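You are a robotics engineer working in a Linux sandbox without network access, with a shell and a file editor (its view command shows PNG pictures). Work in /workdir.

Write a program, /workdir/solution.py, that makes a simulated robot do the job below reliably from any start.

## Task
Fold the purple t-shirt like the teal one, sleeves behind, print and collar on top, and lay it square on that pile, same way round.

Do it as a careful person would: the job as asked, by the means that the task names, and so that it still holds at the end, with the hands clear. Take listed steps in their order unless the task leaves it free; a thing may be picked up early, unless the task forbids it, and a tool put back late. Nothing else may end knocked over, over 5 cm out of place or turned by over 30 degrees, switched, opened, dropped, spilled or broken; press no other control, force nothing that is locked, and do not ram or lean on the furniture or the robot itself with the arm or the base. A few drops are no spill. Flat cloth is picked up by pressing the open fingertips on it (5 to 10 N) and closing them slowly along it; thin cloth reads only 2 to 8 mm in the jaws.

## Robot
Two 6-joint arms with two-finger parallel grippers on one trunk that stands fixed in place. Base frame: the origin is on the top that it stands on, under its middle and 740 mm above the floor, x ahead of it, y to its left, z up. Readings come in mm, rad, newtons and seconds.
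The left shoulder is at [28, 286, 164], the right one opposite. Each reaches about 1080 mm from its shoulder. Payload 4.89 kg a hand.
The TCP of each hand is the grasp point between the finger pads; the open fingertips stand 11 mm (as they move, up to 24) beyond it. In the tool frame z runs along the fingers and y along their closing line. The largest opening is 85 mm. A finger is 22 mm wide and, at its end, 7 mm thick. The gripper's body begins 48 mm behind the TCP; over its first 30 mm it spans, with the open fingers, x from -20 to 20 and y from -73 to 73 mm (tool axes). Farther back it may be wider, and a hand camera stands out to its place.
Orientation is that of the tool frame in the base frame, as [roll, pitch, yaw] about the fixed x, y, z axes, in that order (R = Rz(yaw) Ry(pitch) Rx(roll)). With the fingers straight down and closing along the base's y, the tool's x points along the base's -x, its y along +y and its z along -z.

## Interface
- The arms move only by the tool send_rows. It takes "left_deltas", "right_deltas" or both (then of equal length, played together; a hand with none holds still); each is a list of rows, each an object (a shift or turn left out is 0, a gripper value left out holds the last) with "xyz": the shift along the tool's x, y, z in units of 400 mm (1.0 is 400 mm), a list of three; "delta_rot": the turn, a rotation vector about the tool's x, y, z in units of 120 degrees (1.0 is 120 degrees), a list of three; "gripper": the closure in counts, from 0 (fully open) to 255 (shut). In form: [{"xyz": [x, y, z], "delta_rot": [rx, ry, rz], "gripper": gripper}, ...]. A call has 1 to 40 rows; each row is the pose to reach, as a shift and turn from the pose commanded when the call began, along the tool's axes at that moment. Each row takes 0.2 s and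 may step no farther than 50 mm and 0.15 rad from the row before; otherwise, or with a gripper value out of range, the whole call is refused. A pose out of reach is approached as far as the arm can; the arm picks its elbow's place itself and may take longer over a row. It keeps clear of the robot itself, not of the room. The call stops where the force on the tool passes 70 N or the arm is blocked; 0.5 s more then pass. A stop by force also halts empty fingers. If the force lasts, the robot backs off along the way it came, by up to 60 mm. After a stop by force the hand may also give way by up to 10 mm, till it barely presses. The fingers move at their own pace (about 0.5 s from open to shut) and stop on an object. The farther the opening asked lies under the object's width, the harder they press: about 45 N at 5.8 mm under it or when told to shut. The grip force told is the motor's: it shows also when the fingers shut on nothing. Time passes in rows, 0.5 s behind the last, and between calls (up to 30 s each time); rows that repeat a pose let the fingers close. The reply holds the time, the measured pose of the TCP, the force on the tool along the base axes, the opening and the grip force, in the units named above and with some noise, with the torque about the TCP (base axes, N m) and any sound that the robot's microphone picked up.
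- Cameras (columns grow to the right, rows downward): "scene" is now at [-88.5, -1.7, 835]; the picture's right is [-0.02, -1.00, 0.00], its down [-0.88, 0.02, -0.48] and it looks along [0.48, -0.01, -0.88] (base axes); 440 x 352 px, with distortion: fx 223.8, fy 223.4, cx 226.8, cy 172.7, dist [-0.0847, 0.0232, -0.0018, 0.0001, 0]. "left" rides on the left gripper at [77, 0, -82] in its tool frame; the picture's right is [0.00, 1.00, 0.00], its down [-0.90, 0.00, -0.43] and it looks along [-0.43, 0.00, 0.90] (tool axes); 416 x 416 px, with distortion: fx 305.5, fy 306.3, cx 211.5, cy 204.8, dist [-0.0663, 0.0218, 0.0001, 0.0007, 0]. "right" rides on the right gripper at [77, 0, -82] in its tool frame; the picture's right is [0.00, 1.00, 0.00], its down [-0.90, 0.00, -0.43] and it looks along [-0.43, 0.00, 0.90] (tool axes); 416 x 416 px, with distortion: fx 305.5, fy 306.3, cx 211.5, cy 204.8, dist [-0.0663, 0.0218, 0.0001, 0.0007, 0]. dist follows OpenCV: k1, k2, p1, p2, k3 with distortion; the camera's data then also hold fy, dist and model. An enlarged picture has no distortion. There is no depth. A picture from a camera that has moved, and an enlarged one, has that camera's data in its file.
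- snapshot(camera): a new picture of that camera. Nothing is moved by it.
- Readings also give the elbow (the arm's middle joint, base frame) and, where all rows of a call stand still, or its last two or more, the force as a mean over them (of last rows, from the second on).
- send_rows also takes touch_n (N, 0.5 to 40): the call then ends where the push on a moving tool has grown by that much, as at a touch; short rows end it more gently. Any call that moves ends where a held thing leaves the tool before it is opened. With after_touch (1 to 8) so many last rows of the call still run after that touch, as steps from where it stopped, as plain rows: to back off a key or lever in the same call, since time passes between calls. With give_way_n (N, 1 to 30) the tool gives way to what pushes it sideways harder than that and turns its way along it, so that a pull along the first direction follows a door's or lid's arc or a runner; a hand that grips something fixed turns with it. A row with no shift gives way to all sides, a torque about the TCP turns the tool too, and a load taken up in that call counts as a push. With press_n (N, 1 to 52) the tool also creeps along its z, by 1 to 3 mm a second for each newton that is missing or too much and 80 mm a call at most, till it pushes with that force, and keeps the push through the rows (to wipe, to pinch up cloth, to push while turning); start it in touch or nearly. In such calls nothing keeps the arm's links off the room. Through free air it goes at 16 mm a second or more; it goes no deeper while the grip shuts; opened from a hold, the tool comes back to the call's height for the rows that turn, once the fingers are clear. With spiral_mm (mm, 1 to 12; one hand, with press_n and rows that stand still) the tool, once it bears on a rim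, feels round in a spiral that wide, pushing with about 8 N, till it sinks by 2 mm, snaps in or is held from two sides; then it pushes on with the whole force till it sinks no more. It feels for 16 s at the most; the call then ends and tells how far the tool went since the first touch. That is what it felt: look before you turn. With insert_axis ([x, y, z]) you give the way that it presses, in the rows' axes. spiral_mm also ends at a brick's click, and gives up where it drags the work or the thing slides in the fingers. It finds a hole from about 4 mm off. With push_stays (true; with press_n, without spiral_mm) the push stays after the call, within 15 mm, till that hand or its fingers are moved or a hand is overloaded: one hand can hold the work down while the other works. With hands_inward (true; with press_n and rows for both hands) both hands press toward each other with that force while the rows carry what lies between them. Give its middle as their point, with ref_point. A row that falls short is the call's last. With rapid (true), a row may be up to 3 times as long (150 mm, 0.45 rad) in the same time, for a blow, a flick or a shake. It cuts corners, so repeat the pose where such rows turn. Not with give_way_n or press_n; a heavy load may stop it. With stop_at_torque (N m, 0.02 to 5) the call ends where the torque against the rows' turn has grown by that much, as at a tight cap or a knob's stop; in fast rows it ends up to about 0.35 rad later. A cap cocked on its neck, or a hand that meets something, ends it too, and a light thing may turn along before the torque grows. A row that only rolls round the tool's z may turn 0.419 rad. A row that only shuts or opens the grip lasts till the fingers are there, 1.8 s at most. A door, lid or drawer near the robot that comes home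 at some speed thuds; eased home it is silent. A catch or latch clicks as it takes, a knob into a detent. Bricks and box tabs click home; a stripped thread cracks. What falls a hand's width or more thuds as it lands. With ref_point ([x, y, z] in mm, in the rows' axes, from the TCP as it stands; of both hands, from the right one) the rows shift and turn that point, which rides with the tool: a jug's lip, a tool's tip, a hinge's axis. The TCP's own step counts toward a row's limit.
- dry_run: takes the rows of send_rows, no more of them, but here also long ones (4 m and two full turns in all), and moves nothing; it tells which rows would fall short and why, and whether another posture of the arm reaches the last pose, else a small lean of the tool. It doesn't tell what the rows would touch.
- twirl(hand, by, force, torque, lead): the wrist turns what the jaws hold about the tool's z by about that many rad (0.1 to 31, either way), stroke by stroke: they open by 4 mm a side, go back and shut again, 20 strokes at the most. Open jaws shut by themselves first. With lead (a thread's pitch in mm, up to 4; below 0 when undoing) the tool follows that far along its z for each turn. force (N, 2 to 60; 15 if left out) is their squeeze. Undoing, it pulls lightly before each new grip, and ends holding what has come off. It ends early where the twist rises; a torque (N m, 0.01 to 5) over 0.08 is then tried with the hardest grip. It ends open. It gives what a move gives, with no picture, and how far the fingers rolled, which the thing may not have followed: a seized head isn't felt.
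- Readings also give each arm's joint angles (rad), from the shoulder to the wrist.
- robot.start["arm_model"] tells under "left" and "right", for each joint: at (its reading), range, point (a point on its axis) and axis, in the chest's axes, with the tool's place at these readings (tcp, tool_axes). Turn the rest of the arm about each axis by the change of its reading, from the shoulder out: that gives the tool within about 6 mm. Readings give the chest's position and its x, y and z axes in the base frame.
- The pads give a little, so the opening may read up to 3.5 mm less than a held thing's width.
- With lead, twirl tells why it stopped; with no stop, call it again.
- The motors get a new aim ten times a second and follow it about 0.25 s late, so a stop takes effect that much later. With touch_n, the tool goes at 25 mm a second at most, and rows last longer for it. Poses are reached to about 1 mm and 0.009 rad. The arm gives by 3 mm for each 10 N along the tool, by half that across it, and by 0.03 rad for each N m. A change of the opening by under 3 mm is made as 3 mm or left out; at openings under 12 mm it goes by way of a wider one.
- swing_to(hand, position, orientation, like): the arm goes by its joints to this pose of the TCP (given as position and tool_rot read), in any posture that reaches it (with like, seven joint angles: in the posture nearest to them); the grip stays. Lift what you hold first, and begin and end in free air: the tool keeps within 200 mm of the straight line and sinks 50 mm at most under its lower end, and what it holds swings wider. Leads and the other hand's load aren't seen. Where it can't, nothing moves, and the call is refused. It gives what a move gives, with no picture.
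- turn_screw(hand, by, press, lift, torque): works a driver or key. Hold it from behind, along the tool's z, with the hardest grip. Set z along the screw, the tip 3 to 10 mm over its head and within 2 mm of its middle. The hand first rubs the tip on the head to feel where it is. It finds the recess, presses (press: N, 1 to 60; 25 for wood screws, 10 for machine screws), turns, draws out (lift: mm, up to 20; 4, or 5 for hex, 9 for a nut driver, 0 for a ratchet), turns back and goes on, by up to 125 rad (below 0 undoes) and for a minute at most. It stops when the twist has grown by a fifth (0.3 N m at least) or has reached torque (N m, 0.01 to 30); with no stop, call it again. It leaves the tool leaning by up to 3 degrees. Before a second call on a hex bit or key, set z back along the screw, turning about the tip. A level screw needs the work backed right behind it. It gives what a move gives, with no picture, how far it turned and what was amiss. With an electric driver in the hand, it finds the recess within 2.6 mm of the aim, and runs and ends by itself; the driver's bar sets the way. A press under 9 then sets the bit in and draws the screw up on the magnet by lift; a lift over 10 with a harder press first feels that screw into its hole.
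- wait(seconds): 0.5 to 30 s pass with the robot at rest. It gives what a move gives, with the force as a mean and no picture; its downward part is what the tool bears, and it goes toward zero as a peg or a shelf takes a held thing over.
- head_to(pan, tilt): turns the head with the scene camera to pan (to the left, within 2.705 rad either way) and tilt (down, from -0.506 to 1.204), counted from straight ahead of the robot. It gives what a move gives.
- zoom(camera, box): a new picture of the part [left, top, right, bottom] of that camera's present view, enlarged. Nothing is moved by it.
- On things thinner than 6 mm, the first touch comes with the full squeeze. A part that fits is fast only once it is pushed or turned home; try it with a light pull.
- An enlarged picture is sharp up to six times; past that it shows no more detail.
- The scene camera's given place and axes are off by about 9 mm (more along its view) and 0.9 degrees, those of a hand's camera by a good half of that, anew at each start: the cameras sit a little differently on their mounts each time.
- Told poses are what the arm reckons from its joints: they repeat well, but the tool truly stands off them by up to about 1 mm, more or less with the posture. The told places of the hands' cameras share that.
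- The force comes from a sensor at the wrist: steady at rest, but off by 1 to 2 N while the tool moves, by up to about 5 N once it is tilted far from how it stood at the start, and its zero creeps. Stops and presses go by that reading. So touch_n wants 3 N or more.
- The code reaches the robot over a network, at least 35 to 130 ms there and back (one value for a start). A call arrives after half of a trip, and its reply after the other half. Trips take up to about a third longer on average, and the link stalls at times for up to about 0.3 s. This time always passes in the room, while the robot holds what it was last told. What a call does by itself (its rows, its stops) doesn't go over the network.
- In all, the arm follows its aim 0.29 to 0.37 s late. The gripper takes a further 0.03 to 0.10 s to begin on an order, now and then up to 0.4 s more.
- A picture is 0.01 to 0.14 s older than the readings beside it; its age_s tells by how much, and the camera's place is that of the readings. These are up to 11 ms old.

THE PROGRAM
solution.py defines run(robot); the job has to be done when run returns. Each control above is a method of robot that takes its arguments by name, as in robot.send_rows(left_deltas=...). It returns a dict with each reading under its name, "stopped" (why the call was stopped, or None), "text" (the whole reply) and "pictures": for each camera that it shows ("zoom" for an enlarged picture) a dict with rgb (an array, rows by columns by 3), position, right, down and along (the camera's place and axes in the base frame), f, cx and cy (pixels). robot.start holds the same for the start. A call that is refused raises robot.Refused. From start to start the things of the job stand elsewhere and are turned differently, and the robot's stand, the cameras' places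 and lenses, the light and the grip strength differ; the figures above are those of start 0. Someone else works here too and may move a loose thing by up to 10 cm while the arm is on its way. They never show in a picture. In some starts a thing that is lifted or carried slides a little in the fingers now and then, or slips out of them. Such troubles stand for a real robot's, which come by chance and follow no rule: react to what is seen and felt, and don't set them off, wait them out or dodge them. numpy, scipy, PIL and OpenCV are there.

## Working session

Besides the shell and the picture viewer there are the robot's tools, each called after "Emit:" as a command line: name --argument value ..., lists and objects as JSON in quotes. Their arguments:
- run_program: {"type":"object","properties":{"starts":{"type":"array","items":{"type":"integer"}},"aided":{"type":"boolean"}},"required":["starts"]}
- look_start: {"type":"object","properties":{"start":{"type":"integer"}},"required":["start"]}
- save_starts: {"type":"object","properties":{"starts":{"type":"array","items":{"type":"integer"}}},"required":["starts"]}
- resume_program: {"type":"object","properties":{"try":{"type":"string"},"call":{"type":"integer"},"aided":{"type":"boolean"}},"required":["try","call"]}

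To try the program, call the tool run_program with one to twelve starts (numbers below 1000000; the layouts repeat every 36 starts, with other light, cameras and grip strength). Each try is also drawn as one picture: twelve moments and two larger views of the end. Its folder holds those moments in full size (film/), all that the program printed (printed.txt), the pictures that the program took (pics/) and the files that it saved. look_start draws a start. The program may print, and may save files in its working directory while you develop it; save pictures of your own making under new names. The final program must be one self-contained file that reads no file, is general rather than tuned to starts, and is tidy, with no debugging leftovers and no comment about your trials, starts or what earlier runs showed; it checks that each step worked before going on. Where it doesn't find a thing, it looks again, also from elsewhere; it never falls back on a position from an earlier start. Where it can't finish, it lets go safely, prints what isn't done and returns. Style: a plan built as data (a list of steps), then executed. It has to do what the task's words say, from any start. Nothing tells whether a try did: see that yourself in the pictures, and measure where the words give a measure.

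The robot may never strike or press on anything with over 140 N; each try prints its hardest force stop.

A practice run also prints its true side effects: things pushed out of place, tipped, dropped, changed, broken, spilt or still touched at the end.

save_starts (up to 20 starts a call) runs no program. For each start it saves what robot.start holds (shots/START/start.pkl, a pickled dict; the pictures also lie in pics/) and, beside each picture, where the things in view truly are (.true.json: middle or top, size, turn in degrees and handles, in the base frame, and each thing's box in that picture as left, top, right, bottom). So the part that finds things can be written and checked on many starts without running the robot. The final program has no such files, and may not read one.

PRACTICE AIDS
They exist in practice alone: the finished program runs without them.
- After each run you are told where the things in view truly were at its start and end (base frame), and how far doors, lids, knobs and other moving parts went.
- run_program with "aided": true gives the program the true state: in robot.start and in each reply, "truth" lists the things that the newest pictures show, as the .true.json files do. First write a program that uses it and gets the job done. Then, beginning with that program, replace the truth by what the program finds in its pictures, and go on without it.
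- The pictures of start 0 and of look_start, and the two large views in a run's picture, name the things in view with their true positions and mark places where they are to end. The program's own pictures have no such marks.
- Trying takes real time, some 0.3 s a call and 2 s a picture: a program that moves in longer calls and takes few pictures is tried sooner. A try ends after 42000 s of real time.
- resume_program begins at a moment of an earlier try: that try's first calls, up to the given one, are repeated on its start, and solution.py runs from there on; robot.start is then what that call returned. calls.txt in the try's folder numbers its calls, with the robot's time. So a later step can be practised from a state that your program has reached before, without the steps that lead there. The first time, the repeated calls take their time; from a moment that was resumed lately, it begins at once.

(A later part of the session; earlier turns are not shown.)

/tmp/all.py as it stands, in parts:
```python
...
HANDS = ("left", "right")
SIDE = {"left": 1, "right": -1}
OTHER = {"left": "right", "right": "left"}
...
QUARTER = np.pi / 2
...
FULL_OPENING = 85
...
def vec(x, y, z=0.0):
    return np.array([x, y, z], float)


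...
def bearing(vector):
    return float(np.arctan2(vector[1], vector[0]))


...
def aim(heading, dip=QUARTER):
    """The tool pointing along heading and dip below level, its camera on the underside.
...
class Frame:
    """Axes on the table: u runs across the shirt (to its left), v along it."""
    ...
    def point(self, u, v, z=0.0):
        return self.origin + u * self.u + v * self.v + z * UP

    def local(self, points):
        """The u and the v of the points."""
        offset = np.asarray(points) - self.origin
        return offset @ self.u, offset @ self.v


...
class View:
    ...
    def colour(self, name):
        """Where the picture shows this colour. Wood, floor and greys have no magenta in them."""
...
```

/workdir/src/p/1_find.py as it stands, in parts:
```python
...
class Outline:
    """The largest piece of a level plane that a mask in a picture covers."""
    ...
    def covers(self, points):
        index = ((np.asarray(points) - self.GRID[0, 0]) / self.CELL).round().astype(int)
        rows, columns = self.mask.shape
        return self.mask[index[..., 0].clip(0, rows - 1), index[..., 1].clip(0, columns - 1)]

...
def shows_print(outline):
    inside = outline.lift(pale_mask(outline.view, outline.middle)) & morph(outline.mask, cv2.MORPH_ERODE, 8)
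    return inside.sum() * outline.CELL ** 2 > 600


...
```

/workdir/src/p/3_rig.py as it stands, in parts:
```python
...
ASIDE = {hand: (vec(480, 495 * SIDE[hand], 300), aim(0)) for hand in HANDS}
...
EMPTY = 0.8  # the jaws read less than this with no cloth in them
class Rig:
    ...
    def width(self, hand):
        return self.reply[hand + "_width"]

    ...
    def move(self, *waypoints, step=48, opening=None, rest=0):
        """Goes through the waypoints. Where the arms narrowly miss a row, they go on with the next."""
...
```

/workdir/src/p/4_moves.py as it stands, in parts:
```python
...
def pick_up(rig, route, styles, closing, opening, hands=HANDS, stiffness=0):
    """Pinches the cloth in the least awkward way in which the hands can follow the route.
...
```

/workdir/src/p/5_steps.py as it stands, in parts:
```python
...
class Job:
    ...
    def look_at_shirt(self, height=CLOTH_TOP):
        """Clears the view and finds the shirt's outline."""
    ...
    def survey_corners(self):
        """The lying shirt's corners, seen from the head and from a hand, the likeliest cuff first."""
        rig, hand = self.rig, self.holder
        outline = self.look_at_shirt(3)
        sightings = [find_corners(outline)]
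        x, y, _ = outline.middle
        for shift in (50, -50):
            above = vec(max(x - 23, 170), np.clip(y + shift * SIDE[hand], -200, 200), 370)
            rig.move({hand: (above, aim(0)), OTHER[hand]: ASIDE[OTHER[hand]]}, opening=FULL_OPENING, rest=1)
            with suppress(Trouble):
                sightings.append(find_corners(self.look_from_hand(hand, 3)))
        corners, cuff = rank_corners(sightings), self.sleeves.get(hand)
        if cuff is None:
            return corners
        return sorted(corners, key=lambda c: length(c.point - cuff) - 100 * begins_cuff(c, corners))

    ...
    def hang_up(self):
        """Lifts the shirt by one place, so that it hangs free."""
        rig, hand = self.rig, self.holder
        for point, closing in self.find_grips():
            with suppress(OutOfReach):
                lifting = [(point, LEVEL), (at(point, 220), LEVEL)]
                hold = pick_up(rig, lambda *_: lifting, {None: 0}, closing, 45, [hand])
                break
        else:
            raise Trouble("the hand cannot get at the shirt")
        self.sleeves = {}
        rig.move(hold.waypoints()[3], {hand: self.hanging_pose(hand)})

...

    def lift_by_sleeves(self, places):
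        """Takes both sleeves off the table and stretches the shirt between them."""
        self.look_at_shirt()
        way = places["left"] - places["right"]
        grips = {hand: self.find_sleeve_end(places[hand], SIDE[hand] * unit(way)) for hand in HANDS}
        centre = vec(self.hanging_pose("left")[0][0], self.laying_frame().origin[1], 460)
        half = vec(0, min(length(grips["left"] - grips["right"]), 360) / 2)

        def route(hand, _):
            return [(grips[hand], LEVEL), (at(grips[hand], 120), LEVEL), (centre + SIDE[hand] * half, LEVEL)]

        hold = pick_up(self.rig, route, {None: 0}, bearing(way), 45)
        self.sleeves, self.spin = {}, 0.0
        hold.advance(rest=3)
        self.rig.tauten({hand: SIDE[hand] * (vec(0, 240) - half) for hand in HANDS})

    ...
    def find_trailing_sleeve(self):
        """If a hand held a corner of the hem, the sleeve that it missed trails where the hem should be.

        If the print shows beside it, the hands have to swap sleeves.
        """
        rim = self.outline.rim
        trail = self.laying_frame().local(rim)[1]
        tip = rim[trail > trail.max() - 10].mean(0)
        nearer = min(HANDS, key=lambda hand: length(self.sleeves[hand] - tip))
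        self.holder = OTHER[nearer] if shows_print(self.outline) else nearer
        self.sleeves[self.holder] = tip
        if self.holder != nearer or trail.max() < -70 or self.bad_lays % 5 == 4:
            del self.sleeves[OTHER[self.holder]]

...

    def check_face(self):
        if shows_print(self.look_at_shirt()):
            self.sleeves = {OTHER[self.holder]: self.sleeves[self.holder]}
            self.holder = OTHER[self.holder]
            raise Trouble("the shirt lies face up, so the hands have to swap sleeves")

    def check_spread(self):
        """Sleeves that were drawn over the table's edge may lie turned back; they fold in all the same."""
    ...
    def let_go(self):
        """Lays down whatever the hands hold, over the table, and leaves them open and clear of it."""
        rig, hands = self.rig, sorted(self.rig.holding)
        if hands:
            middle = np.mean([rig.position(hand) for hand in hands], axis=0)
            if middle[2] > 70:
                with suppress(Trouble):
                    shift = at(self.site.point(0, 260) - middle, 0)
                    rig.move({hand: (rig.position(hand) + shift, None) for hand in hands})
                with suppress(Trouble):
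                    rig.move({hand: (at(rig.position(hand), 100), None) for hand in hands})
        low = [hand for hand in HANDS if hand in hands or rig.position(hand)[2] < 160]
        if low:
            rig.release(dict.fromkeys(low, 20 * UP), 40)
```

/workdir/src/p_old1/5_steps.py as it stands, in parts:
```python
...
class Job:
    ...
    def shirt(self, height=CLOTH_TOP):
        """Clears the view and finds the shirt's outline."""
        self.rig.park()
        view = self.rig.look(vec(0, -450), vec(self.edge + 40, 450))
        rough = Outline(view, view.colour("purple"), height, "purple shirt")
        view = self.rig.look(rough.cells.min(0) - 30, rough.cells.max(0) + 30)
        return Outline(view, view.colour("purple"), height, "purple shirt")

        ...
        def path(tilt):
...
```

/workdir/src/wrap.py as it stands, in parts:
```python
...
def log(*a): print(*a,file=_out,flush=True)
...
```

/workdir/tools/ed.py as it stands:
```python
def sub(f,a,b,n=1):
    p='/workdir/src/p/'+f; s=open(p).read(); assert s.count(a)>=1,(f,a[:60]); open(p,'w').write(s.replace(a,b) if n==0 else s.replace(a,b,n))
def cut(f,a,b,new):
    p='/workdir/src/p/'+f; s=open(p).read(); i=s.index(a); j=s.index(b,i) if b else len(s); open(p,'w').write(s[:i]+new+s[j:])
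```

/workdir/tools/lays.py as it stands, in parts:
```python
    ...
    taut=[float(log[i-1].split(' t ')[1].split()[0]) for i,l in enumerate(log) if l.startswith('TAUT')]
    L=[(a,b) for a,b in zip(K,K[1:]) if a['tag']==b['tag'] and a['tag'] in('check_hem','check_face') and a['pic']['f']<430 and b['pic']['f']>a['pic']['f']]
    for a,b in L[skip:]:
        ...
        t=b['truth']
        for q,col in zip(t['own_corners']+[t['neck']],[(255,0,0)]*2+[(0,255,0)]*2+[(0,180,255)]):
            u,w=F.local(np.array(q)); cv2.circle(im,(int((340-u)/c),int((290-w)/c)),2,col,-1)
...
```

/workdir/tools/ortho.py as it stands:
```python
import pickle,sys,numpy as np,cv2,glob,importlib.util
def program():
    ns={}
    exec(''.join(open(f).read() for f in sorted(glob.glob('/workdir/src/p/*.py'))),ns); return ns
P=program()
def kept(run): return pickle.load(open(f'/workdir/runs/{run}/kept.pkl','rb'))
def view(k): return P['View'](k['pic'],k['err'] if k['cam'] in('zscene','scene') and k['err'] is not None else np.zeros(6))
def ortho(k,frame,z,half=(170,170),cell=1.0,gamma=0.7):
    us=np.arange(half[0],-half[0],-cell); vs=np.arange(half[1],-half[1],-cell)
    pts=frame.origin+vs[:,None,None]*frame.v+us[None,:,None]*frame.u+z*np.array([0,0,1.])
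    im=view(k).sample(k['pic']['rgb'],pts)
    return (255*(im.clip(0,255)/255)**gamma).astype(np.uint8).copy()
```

View /workdir/view/b.png

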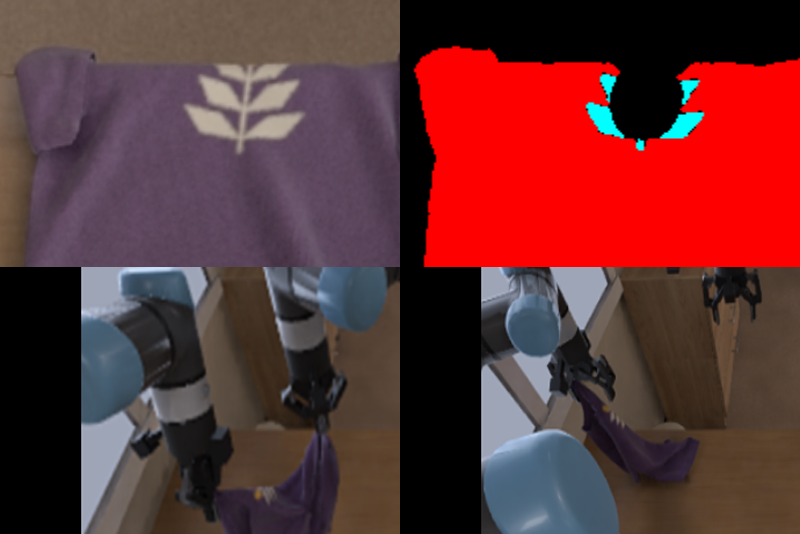

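```bash
cd /workdir; python3 - <<'EOF'
import sys; sys.path.insert(0,'tools')
from ed import *
sub('5_steps.py','''            above = vec(max(x - 23, 170), np.clip(y + shift * SIDE[hand], -200, 200), 370)
            rig.move({hand: (above, aim(0)), OTHER[hand]: ASIDE[OTHER[hand]]}, opening=FULL_OPENING, rest=1)
            with suppress(Trouble):
                sightings''','''            above = vec(np.clip(x - 23, 170, 500), np.clip(y + shift * SIDE[hand], -200, 200), 370)
            poses = {hand: (above, aim(0)), OTHER[hand]: ASIDE[OTHER[hand]]}
            with suppress(Trouble):
                rig.move(poses, opening=FULL_OPENING, rest=1)
                sightings''')
sub('5_steps.py','''    def lift_by_sleeves(self, places):
        """Takes both sleeves off the table and stretches the shirt between them."""
        self.look_at_shirt()
''','''    def lift_by_sleeves(self, places, turn):
        """Takes both sleeves off the table, the fingers turned that far, and stretches the shirt."""
        self.look_at_shirt()
''')
sub('5_steps.py','hold = pick_up(self.rig, route, {None: 0}, bearing(way), 45)','hold = pick_up(self.rig, route, {None: 0}, bearing(way) + turn, 45)')
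sub('5_steps.py','''            with suppress(OutOfReach):
                return self.lift_by_sleeves(places)
''','''            for turn in (0.0, QUARTER):
                with suppress(OutOfReach):
                    return self.lift_by_sleeves(places, turn)
''')
sub('5_steps.py','trail.max() < -70','trail.max() < -110')
sub('5_steps.py','''    def check_face(self):
        if shows_print(self.look_at_shirt()):
''','''    def check_face(self):
        """A print that runs over the table's edge shows as a bite out of the chest."""
        outline = self.look_at_shirt()
        chest = np.array([self.site.point(u, v) for u in range(-40, 41, 4) for v in range(260, 340, 4)])
        bitten = ~outline.covers(chest) & (chest[:, 0] < self.edge - 10)
        if shows_print(outline) or bitten.sum() > 20:
''')
sub('5_steps.py','''        """Lays down whatever the hands hold, over the table, and leaves them open and clear of it."""
        rig, hands = self.rig, sorted(self.rig.holding)
''','''        """Lays down whatever shut hands may hold, over the table, and leaves them open and clear of it."""
        rig = self.rig
        hands = [hand for hand in HANDS if hand in rig.holding or (self.site and rig.width(hand) < EMPTY)]
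''')
EOF
awk 'length>110{print FILENAME": "FNR": "length}' src/p/*.py
python3 - <<'EOF'
import sys,os; sys.path.insert(0,'/workdir/tools')
from ortho import *
globals().update({k:v for k,v in P.items() if not k.startswith('__')})
os.chdir('/workdir'); n=0
for d in sorted(glob.glob('runs/0[23]*_start*')):
    name=d.split('/')[-1]
    if not os.path.exists(d+'/kept.pkl') or name<'026': continue
    K=kept(name); S=[l for l in open(d+'/log.txt') if l.startswith('site')][1:]
    for (a,b),l in zip([(a,b) for a,b in zip(K,K[1:]) if a['tag']==b['tag']=='check_face' and b['pic']['f']>a['pic']['f']],S):
        edge=float(l.split()[1]); o_=[float(x) for x in l.split('[')[2].split(']')[0].split()]; site=Frame(vec(*o_),float(l.split()[-1]))
        v=view(b); o=Outline(v,v.colour('purple'),5,'s')
        chest = np.array([site.point(u, v) for u in range(-40, 41, 4) for v in range(260, 340, 4)])
        bitten=~o.covers(chest)&(chest[:,0]<edge-10); n+=1
        if bitten.sum() or edge<380: print(name,b['t'],edge,bitten.sum(),(chest[:,0]<edge-10).sum())
print(n)
EOF
```

```text
031_start101 499.1 398.0 152 294
031_start104 94.5 350.0 0 42
031_start104 251.6 350.0 0 42
031_start104 407.5 350.0 42 42
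96
```

```bash
cd /workdir; grep -n -B3 -A8 "!! lay_out" runs/031_start101/log.txt | cut -c1-700; echo; grep -A6 "!! check_hem" runs/031_start101/log.txt | cut -c1-200; python3 - <<'EOF'
import sys,os; sys.path.insert(0,'/workdir/tools')
from ortho import *
globals().update({k:v for k,v in P.items() if not k.startswith('__')})
A=[]
for name,F in (('031_start90',Frame(vec(480,80),0.)),('031_start93',Frame(vec(480,80),0.)),('031_start104',Frame(vec(230,-70),0.)),('031_start87',Frame(vec(230,-70),0.))):
    K=kept(name); c=2.0
    for a,b in zip(K,K[1:]):
        if a['tag']==b['tag']=='check_hem' and b['pic']['f']>a['pic']['f'] and b['t']>170:
            im=ortho(b,F,5,(300,220),c); t=b['truth']
            for q,col in zip(t['own_corners']+[t['neck']],[(255,0,0)]*2+[(0,255,0)]*2+[(0,180,255)]):
                u,w=F.local(np.array(q)); cv2.circle(im,(int((300-u)/c),int((220-w)/c)),3,col,-1)
            cv2.putText(im,f"{name[9:]} {b['t']:.0f}",(3,12),0,0.45,(255,255,0),1); A.append(im)
m=5; A+=[A[0]*0]*(-len(A)%m)
cv2.imwrite('/workdir/view/b.png',np.vstack([np.hstack(A[i:i+m]) for i in range(0,len(A),m)])[...,::-1])
EOF
```

```text
122-   MISS [('left', [175.0, 125.0, 79.0]), ('right', [175.0, -265.0, 79.0])] clock: 330.2 | left_position: [175.0, 191.1, 176.0] | left_tool_rot: [3.114, -0.101, 2.937] | left_contact_force: [0.0, -1.3, -0.5] | left_torque: [-0.16, 0.01, 0.07] | left_width: 2.2 | left_finger_force: 19.7 | left_joint angles: [0.545, -0.597, 0.0, 2.395, 1.693, 1.562, 0.34] | left_elbow: [-147.9, 538.0, 515.1] | right_position: [186.9, -329.8, 184.8] | right_tool_rot: [2.732, -0.012, -1.597] | right_contact_force: [-1.3, 1.3, 0.1] | right_torque: [0.07, -0.18, -0.01] | right_width: 3.2 | right_finger_force: 19.9 | right
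123-lay_out send_rows 6  t 331.1 real 5126  l[175, 168, 158] w2.2 r[187, -328, 184] w3.2
124-   MISS [('left', [175.0, 125.0, 79.0]), ('right', [175.0, -265.0, 79.0])] clock: 331.1 | left_position: [175.2, 168.0, 157.6] | left_tool_rot: [3.124, -0.087, 2.934] | left_contact_force: [-0.1, 0.0, -0.4] | left_torque: [-0.15, 0.01, 0.06] | left_width: 2.2 | left_finger_force: 20.5 | left_joint angles: [0.62, -0.515, 0.0, 2.416, 1.813, 1.553, 0.41] | left_elbow: [-115.0, 536.1, 534.2] | right_position: [187.1, -328.1, 183.7] | right_tool_rot: [2.732, -0.012, -1.597] | right_contact_force: [-1.3, 0.4, 0.4] | right_torque: [0.02, -0.21, 0.0] | right_width: 3.2 | right_finger_force: 19.9 | right_jo
125:!! lay_out Trouble('a move fell short (out of reach)')
126-lay_out send_rows 4  t 332.7 real 5155  l[326, 143, 158] w2.2 r[338, -353, 183] w3.2
127-lay_out send_rows 2  t 333.9 real 5181  l[326, 143, 100] w2.2 r[337, -353, 100] w3.2
128-lay_out send_rows 4  t 335.6 real 5213  l[325, 143, 189] w40.0 r[337, -353, 190] w40.3
129-lift_shirt send_rows 9  t 338.2 real 5215  l[560, 168, 380] w40.0 r[561, -171, 378] w40.3
130-lift_shirt send_rows 9  t 341.0 real 5218  l[291, -54, 370] w85.3 r[479, -496, 299] w85.3
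131-lift_shirt send_rows 4  t 342.7 real 5220  l[291, -154, 370] w85.3 r[479, -496, 299] w85.3
132-lift_shirt send_rows 18  t 347.3 real 5225  l[304, -326, 69] w45.4
133-lift_shirt send_rows 3  t 349.7 real 5257  l[304, -326, 28] w45.4

!! check_hem Trouble('the hem does not lie flat')
lift_shirt send_rows 11  t 233.9 real 3880  l[169, -40, 369] w85.3 r[482, -494, 301] w85.3
lift_shirt send_rows 4  t 235.6 real 3883  l[170, -140, 369] w85.3 r[482, -494, 300] w85.3
lift_shirt send_rows 15  t 239.6 real 3886  l[160, 100, 69] w45.4
lift_shirt send_rows 3  t 242.1 real 3919  l[161, 100, 29] w46.1
lift_shirt send_rows 6 P t 249.6 real 4078  l[161, 100, 31] w3.6
WAYS [('l', None, [0.4, 0.9], [0.0, 0.0], np.float64(-0.6))]
--
!! check_hem Trouble('the shirt has no straight end')
   dry: right hand would fall short: row 12, 13, 14, 15, 17, 18, 19, 20, 21, 22, 23, 24, 25, 26, 27, 28 (row 12: the arm would meet the robot's body; short by 7.0 mm and 0.0 rad; another posture of th
   dry: right hand would fall short: row 12, 13, 14, 16, 17, 18, 19, 20, 21, 22, 23, 24, 25, 26, 27 (row 12: the arm would meet the robot's body; short by 38.0 mm and 0.0 rad; another posture of the a
   dry: right hand would fall short: row 13, 19, 20, 21, 22, 23, 24, 25, 26, 27, 28, 29, 30 (row 13: the arm would meet the robot's body; short by 6.0 mm and 0.017 rad; another posture of the arm reac
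   dry: right hand would fall short: row 14, 15, 16, 18, 19, 20, 21, 22, 23, 24, 25, 26, 27, 28, 29 (row 14: the arm would meet the robot's body; short by 6.0 mm and 0.0 rad; another posture of the ar
lift_shirt send_rows 10  t 433.6 real 6832  l[178, 5, 370] w85.3 r[479, -497, 298] w85.3
lift_shirt send_rows 4  t 435.3 real 6834  l[178, -95, 371] w85.3 r[479, -496, 298] w85.3
```

View /workdir/view/b.png

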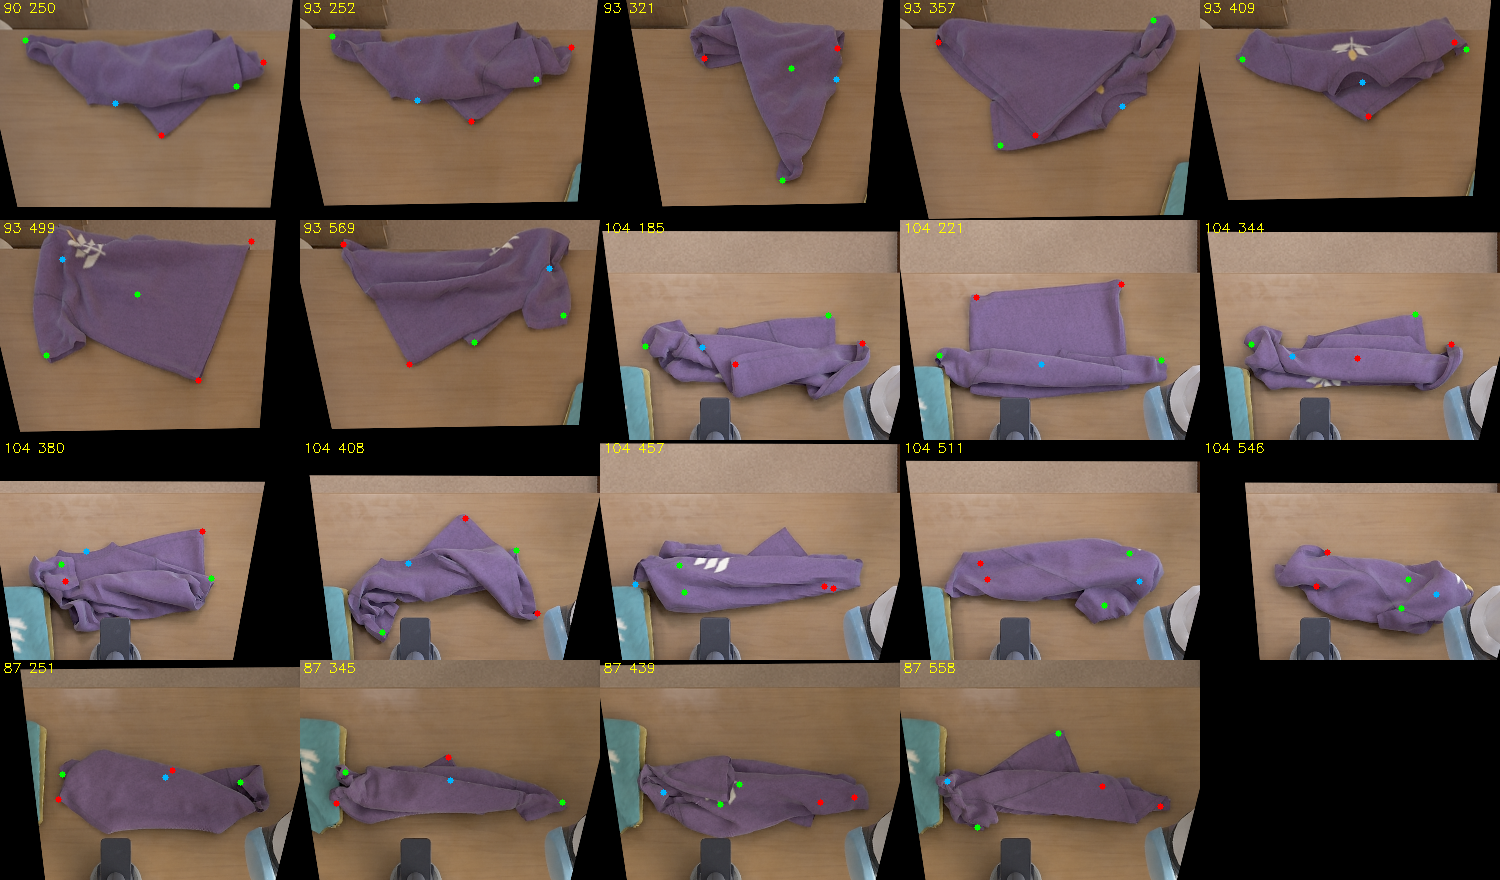

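```bash
cd /workdir && cat tools/mk.sh && cat tools/mockall.sh && wc -l src/p/*.py && tools/mk.sh h4 && time tools/mockall.sh 0 12 18 32
```

```text
#!/bin/bash
cd /workdir
if [ "$1" = final ]; then cat src/p/*.py > solution.py; else cat src/p/*.py src/wrap.py exp/$1.py > solution.py; fi
python3 -m py_compile solution.py; wc -l solution.py; date
#!/bin/bash
cd /workdir
one(){ n=$1; mkdir -p /tmp/mk$n; sed "s#/tmp/mk#/tmp/mk$n#g" tools/mock.py > /tmp/mk$n/mock.py; (python3 /tmp/mk$n/mock.py $n 2>&1 | cut -c1-200 | tr '\n' ' '; echo "dry $(grep -c dry /tmp/mk$n/log.txt)") > /tmp/mock_$n.txt; }
export -f one
echo "$@" | tr ' ' '\n' | xargs -P 2 -I{} bash -c 'one {}'
for n in "$@"; do cat /tmp/mock_$n.txt; done
  261 src/p/0_base.py
  148 src/p/1_find.py
  142 src/p/2_shape.py
  204 src/p/3_rig.py
  160 src/p/4_moves.py
  536 src/p/5_steps.py
   51 src/p/6_plan.py
 1502 total
1591 solution.py
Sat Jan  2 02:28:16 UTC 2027
Could not see it lie face down: forced. Could not see it lie face down: forced. The purple t-shirt lies folded on the pile. 0 t 229 dry 3
Could not see it lie face down: forced. Could not see it lie face down: forced. The purple t-shirt lies folded on the pile. 12 t 236 dry 0
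Could not see it lie face down: forced. Could not see it lie face down: forced. The purple t-shirt lies folded on the pile. 18 t 225 dry 0
Could not see it lie face down: forced. Could not see it lie face down: forced. The purple t-shirt lies folded on the pile. 32 t 236 dry 0
real	0m24.162s
user	0m35.149s
sys	0m2.101s
```

```bash
cd /workdir && tools/mk.sh final && cp solution.py src/final_032.py && cat src/p/0_base.py src/p/1_find.py
```

```text
1502 solution.py
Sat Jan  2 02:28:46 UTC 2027
"""Fold the purple t-shirt like the teal one and lay it on that pile.

The shirt is spread in the air by its two sleeves, laid out, turned onto its face by the hem,
folded (both sides, then the hem) and turned over onto the pile. Lengths are in mm and angles
in rad, in the base frame.
"""
import itertools
from collections import namedtuple
from contextlib import suppress

import cv2
import numpy as np
from scipy import ndimage
from scipy.optimize import least_squares
from scipy.spatial.transform import Rotation

HANDS = ("left", "right")
SIDE = {"left": 1, "right": -1}
OTHER = {"left": "right", "right": "left"}
UP = np.array([0.0, 0.0, 1.0])
QUARTER = np.pi / 2

# The robot.
ARM_BASE = {hand: np.array([60.0, 420.0 * SIDE[hand], 0.0]) for hand in HANDS}
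POST_RADIUS = 55        # the camera post stands at the origin
SHOULDER_HEIGHT = 164
UPPER_ARM = 425
FOREARM = 392
WRIST_ASIDE = 134       # from the arm's plane to the wrist
WRIST_LINK = 100        # from the forearm's end to the wrist, in that plane
WRIST_BACK = 242        # from the TCP back to the wrist
WRIST_ROOM = 240        # the arm cannot bring its wrist nearer to its base than this
ELBOW_ROOM = 545        # an elbow stays within this y, for there may be a wall beside the table
FINGERTIPS = 24         # beyond the TCP
HAND_CAMERA = (77, 0, -82)
FULL_OPENING = 85
HEAD_TILT = 0.97

# The garments.
BODY_WIDTH = 312
BODY_LENGTH = 436
CUFF_LENGTH = 96
CUFF_TO_HEM = 335       # along the body
PACKET_WIDTH = 188      # the folded shirt
PACKET_LENGTH = 230
PRINT_LOW = 6           # from the middle of its print to its own middle
CLOTH_TOP = 5           # height of a shirt lying flat
PILE_WIDTH = 178        # as the scene camera sees its top
PILE_LENGTH = 219
PILE_TOP = 42
PACKET_TOP = 75         # when it lies on the pile


class Trouble(Exception):
    """A step did not work."""


class OutOfReach(Trouble):
    """The arms cannot do it that way; nothing was moved."""


# ---------------------------------------------------------------- geometry

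def vec(x, y, z=0.0):
    return np.array([x, y, z], float)


def at(point, z):
    """The point, moved to height z."""
    return vec(point[0], point[1], z)


def toward(angle):
    return vec(np.cos(angle), np.sin(angle))


def bearing(vector):
    return float(np.arctan2(vector[1], vector[0]))


def length(vector):
    return float(np.linalg.norm(vector))


def unit(vector):
    return vector / length(vector)


def wrap(angle):
    return (angle + np.pi) % (2 * np.pi) - np.pi


def aim(heading, dip=QUARTER):
    """The tool pointing along heading and dip below level, its camera on the underside.

    The fingers close level and across the heading; a dip of a quarter turn is straight down.
    """
    fingers_down = Rotation.from_matrix(np.diag([-1.0, 1.0, -1.0]))
    return Rotation.from_euler("yz", [dip - QUARTER, heading]) * fingers_down


def wrist_offset(hand, position, rotation):
    """From the arm's base to its wrist, seen from above."""
    return at(position - WRIST_BACK * rotation.apply(UP) - ARM_BASE[hand], 0)


def arm_way(hand, position, rotation):
    """The level way along the upright plane that the arm bends in."""
    offset = wrist_offset(hand, position, rotation)
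    return toward(bearing(offset) + SIDE[hand] * np.arcsin(min(WRIST_ASIDE / length(offset), 1)))


def wrist_roll(hand, position, rotation):
    """The angle of the arm's last joint, which cannot pass half a turn."""
    link = np.cross(rotation.apply(UP), np.cross(UP, arm_way(hand, position, rotation)))
    return bearing(-rotation.inv().apply(link))


def elbow(hand, position, rotation):
    """Where the elbow stands, seen from above."""
    fingers, offset = rotation.apply(UP), wrist_offset(hand, position, rotation)
    ahead = arm_way(hand, position, rotation)
    pitch = np.arctan2(fingers @ ahead, -fingers[2])
    out = offset @ ahead - WRIST_LINK * np.cos(pitch)
    up = position[2] - WRIST_BACK * fingers[2] - WRIST_LINK * np.sin(pitch) - SHOULDER_HEIGHT
    reach = np.hypot(out, up)
    bend = np.arccos(np.clip((UPPER_ARM ** 2 + reach ** 2 - FOREARM ** 2) / (2 * UPPER_ARM * reach), -1, 1))
    return ARM_BASE[hand] + UPPER_ARM * np.cos(np.arctan2(up, out) + bend) * ahead


def leaned(hand, position, rotation):
    """The rotation, leaned as far as the wrist and the elbow need."""
    for _ in range(60):
        way = wrist_offset(hand, position, rotation)
        if length(way) >= WRIST_ROOM:
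            if abs(elbow(hand, position, rotation)[1]) <= ELBOW_ROOM:
                break
            way = unit(way) + vec(1.5, 0)
        rotation = Rotation.from_rotvec(0.015 * unit(np.cross(UP, way))) * rotation
    return rotation


class Frame:
    """Axes on the table: u runs across the shirt (to its left), v along it."""

    def __init__(self, origin, angle):
        self.origin, self.angle = at(origin, 0), angle
        self.v, self.u = toward(angle), toward(angle + QUARTER)

    def point(self, u, v, z=0.0):
        return self.origin + u * self.u + v * self.v + z * UP

    def local(self, points):
        """The u and the v of the points."""
        offset = np.asarray(points) - self.origin
        return offset @ self.u, offset @ self.v


# ---------------------------------------------------------------- pictures

class View:
    """A picture with its camera, the mount's error (a turn and a shift) taken out."""

    def __init__(self, picture, error=np.zeros(6)):
        self.picture = picture
        self.origin = np.array(picture["position"]) + error[3:]
        axes = [picture["right"], picture["down"], picture["along"]]
        self.axes = Rotation.from_rotvec(error[:3]).apply(axes)

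    def pixel(self, points):
        local = (np.asarray(points) - self.origin) @ self.axes.T
        flat = local[..., :2] / np.maximum(local[..., 2:], 1)
        picture = self.picture
        if "dist" in picture:
            r2 = np.minimum((flat ** 2).sum(-1, keepdims=True), 2)
            flat = flat * (1 + picture["dist"][0] * r2 + picture["dist"][1] * r2 ** 2)
        focal = picture["f"], picture.get("fy", picture["f"])
        return flat * focal + (picture["cx"], picture["cy"])

    def scale(self, point):
        """Pixels to the millimetre at that point."""
        return self.picture["f"] / ((point - self.origin) @ self.axes[2])

    def sample(self, image, points):
        """The image's values where a grid of points appears in it; zero outside."""
        pixels = self.pixel(points).astype(np.float32)
        return cv2.remap(image.astype(np.float32), pixels[..., 0], pixels[..., 1], cv2.INTER_LINEAR)

    def tints(self):
        """Red and blue against green, which shadows hardly change, and the brightness (logs)."""
        logs = np.log(cv2.GaussianBlur(self.picture["rgb"].astype(np.float32), (0, 0), 0.8) + 6)
        return logs[..., 0] - logs[..., 1], logs[..., 2] - logs[..., 1], logs[..., 1]

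    def colour(self, name):
        """Where the picture shows this colour. Wood, floor and greys have no magenta in them."""
        red, blue, _ = self.tints()
        magenta = 1.15 * red + blue
        if name == "purple":
            return (magenta > 0.3) & (blue > -0.06)
        if name == "teal":
            return (magenta < -0.29) & (blue > -0.16)
        return (magenta < -0.16) & (blue < -0.33)


def largest(mask):
    """The mask's largest piece, with its holes filled."""
    labels, count = ndimage.label(mask)
    if count == 0:
        return mask
    return ndimage.binary_fill_holes(labels == 1 + np.argmax(np.bincount(labels.ravel())[1:]))


def disc(radius):
    size = 2 * int(round(radius)) + 1
    return cv2.getStructuringElement(cv2.MORPH_ELLIPSE, (size, size))


def morph(mask, operation, radius):
    return cv2.morphologyEx(mask.astype(np.uint8), operation, disc(radius)) > 0


def box_corners(low, high):
    return np.array([vec(x, y, z) for x in (low[0], high[0]) for y in (low[1], high[1])
                     for z in (low[2], high[2])])


def find_fingertips(picture, position, rotation):
    """The pixel at which the TCP of a shut gripper really appears, and how well it matched."""
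    view = View(picture)
    red, blue, _ = view.tints()

    def outline(*parts):
        mask = np.zeros(red.shape, np.uint8)
        for low, high in parts:
            corners = view.pixel(position + rotation.apply(box_corners(low, high)))
            cv2.fillConvexPoly(mask, cv2.convexHull(corners.round().astype(np.int32)), 1)
        return mask > 0

    body = outline(((-6, -10, -70), (6, 10, -45)))
    grey = np.hypot(red - np.median(red[body]), blue - np.median(blue[body])) < 0.14
    fingers = outline(((-11, -7, -14), (11, 7, 24)), ((-11, -13, -30), (11, 13, 6)))
    around = outline(((-17, -21, -4), (17, 21, 34))) & ~fingers
    weights = fingers / fingers.sum() - around / around.sum()
    rows, columns = ndimage.find_objects((fingers | around).astype(int))[0]
    scores = cv2.matchTemplate(grey.astype(np.float32), weights[rows, columns].astype(np.float32),
                               cv2.TM_CCORR)
    _, match, _, corner = cv2.minMaxLoc(scores)
    return view.pixel(position) + corner - (columns.start, rows.start), match


def mount_error(sightings):
    """The scene camera's error, from (picture, point, pixel) sightings of known points."""
    spread = np.array([0.012] * 3 + [7.0] * 3)

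    def misfit(scaled):
        misses = [(View(picture, scaled * spread).pixel(point) - pixel) * 600 / picture["f"]
                  for picture, point, pixel in sightings]
        return np.concatenate(misses + [scaled])

    return least_squares(misfit, np.zeros(6), loss="soft_l1", f_scale=2).x * spread


# ---------------------------------------------------------------- things on the table

Pile = namedtuple("Pile", "frame width length")  # the frame's v points to the collar


def grid(xs, ys, z=0.0):
    return np.stack(np.broadcast_arrays(xs[:, None], ys[None, :], float(z)), -1)


class Outline:
    """The largest piece of a level plane that a mask in a picture covers."""

    CELL = 1.5
    GRID = grid(np.arange(-150, 780, CELL), np.arange(-560, 620, CELL))

    def __init__(self, view, mask, height, name):
        self.view, self.height = view, height
        self.mask = largest(morph(self.lift(mask), cv2.MORPH_OPEN, 1))
        self.cells = self.GRID[self.mask]
        self.area = len(self.cells) * self.CELL ** 2
        if self.area < 8000:
            raise Trouble(f"the {name} is not in sight")
        rims, _ = cv2.findContours(self.mask.astype(np.uint8), cv2.RETR_EXTERNAL, cv2.CHAIN_APPROX_NONE)
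        rim = max(rims, key=len)[:, 0]
        self.rim = self.GRID[rim[:, 1], rim[:, 0]]
        self.middle = self.cells.mean(0)

    def lift(self, image, height=None):
        """A mask of the picture, carried over to the plane or to another height."""
        return self.view.sample(image, self.GRID + (height or self.height) * UP) > 0.5

    def covers(self, points):
        index = ((np.asarray(points) - self.GRID[0, 0]) / self.CELL).round().astype(int)
        rows, columns = self.mask.shape
        return self.mask[index[..., 0].clip(0, rows - 1), index[..., 1].clip(0, columns - 1)]

    def innermost(self):
        """The place that is farthest from the rim."""
        return self.cells[ndimage.distance_transform_edt(self.mask)[self.mask].argmax()]

    def box(self, angle):
        """The tightest box around it, as (frame, width, length), with v within 45 degrees of angle."""
        (x, y), _, turn = cv2.minAreaRect(self.rim[:, :2].astype(np.float32))
        frame = Frame(vec(x, y), angle + wrap(4 * (np.radians(turn) - angle)) / 4)
        u, v = frame.local(self.rim)
        return frame, np.ptp(u), np.ptp(v)


def pale_mask(view, place):
    """Pale patches amid the purple shirt, which is at about that place."""
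    scale = view.scale(place)
    cloth = largest(morph(view.colour("purple"), cv2.MORPH_OPEN, 1)) & view.colour("purple")
    red, _, brightness = view.tints()
    weight = cv2.GaussianBlur(cloth.astype(np.float32), (0, 0), 15 * scale)
    around = cv2.GaussianBlur(cloth * brightness, (0, 0), 15 * scale) / np.maximum(weight, 1e-3)
    return morph(cloth, cv2.MORPH_CLOSE, 20 * scale) & ~cloth & (brightness > around + 0.5) & (red < 0.3)


def print_mask(view, place):
    """The print on the purple shirt: the largest cluster of pale patches."""
    pale, scale = pale_mask(view, place), view.scale(place)
    design = pale & largest(morph(pale, cv2.MORPH_DILATE, 5 * scale))
    return design & (design.sum() > 250 * scale ** 2)


def shows_print(outline):
    inside = outline.lift(pale_mask(outline.view, outline.middle)) & morph(outline.mask, cv2.MORPH_ERODE, 8)
    return inside.sum() * outline.CELL ** 2 > 600


def find_table_edge(view):
    """The x of the table's far edge: the sharpest change of colour that runs right across."""
    xs = np.arange(250.0, 760.0, 2.0)
    points = grid(xs, np.arange(-280.0, 281.0, 4.0))
    clothes = view.colour("purple") | view.colour("teal") | view.colour("yellow")
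    hidden = morph(view.sample(clothes, points) > 0.5, cv2.MORPH_DILATE, 6)
    colours = np.stack([view.sample(tint, points) for tint in view.tints()], -1) * (4, 4, 1)
    change = ndimage.gaussian_filter(colours, (2, 2, 0), order=(1, 0, 0)) * ~hidden[..., None]
    strength = np.linalg.norm(np.median(change, axis=1), axis=1)
    if strength.max() < 0.012:
        raise Trouble("the table's far edge is not in sight")
    return xs[strength.argmax()]


def find_pile(view):
    """The teal shirt. The yellow bud of its print points to the collar."""
    teal = Outline(view, view.colour("teal"), PILE_TOP - 8, "teal shirt")
    design = morph(teal.mask, cv2.MORPH_ERODE, 10) & ~teal.lift(view.colour("teal"))
    if design.sum() < 300:
        raise Trouble("the teal shirt's print is not in sight")
    points = teal.GRID[design]
    blue = view.sample(view.tints()[1], teal.GRID + teal.height * UP)[design]
    bud = points[blue <= np.percentile(blue, 5)]
    return Pile(*teal.box(bearing(np.median(bud, axis=0) - points.mean(0))))


Corner = namedtuple("Corner", "point edge inward score")
Edge = namedtuple("Edge", "first_way way first_wobble wobble")


def follow_edge(offsets):
    """How the rim runs on from a point, over its first 22 mm and over 60."""
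    distances = np.linalg.norm(offsets, axis=1)
    stretches = [offsets[:np.argmax(distances > reach) + 1] for reach in (22, 60)]
    ways = [unit(stretch[-1]) for stretch in stretches]
    wobbles = [np.abs(np.cross(stretch, way)[:, 2]).max() for stretch, way in zip(stretches, ways)]
    return Edge(*ways, *wobbles)


def find_corners(outline):
    """The outline's square corners, the cleanest first. Cuffs and hems have such corners.

    Each comes with the way along its straighter edge and the way from that edge into the cloth.
    """
    rim = outline.rim[::2]
    fits = []
    for index, point in enumerate(rim):
        onward = np.roll(rim, -index, axis=0) - point
        edges = follow_edge(onward), follow_edge(np.roll(onward[::-1], 1, axis=0))
        long, short = sorted(edges, key=lambda edge: edge.wobble)
        angle = np.arccos(np.clip(long.first_way @ short.first_way, -1, 1))
        if angle < 2.3 and outline.covers(point + 8 * unit(long.first_way + short.first_way)):
            inward = np.cross(UP, long.way)
            fits.append(Corner(point, long.way, inward * np.sign(inward @ short.first_way),
                               long.wobble + short.first_wobble + 8 * abs(angle - QUARTER)))
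    corners = []
    for fit in sorted(fits, key=lambda corner: corner.score):
        if all(length(fit.point - corner.point) > 35 for corner in corners):
            corners.append(fit)
    return corners


def begins_cuff(corner, corners):
    """Whether the corner's edge leads to another corner at the length of a cuff."""
    ways = [other.point - corner.point for other in corners]
    return any(abs(length(way) - CUFF_LENGTH) < 20 and unit(way) @ corner.edge > 0.93 for way in ways)


def rank_corners(sightings):
    """The first sighting's corners, the cleanest in all of them first. A raised one seems to shift."""
    ranked = []
    for corner in sightings[0]:
        same = [other for other in itertools.chain(*sightings) if length(other.point - corner.point) < 17]
        score = sum(min(other.score - 14, 0) for other in same)
        ranked.append(min(same, key=lambda other: other.score)._replace(point=corner.point, score=score))
    return sorted(ranked, key=lambda corner: corner.score)
```

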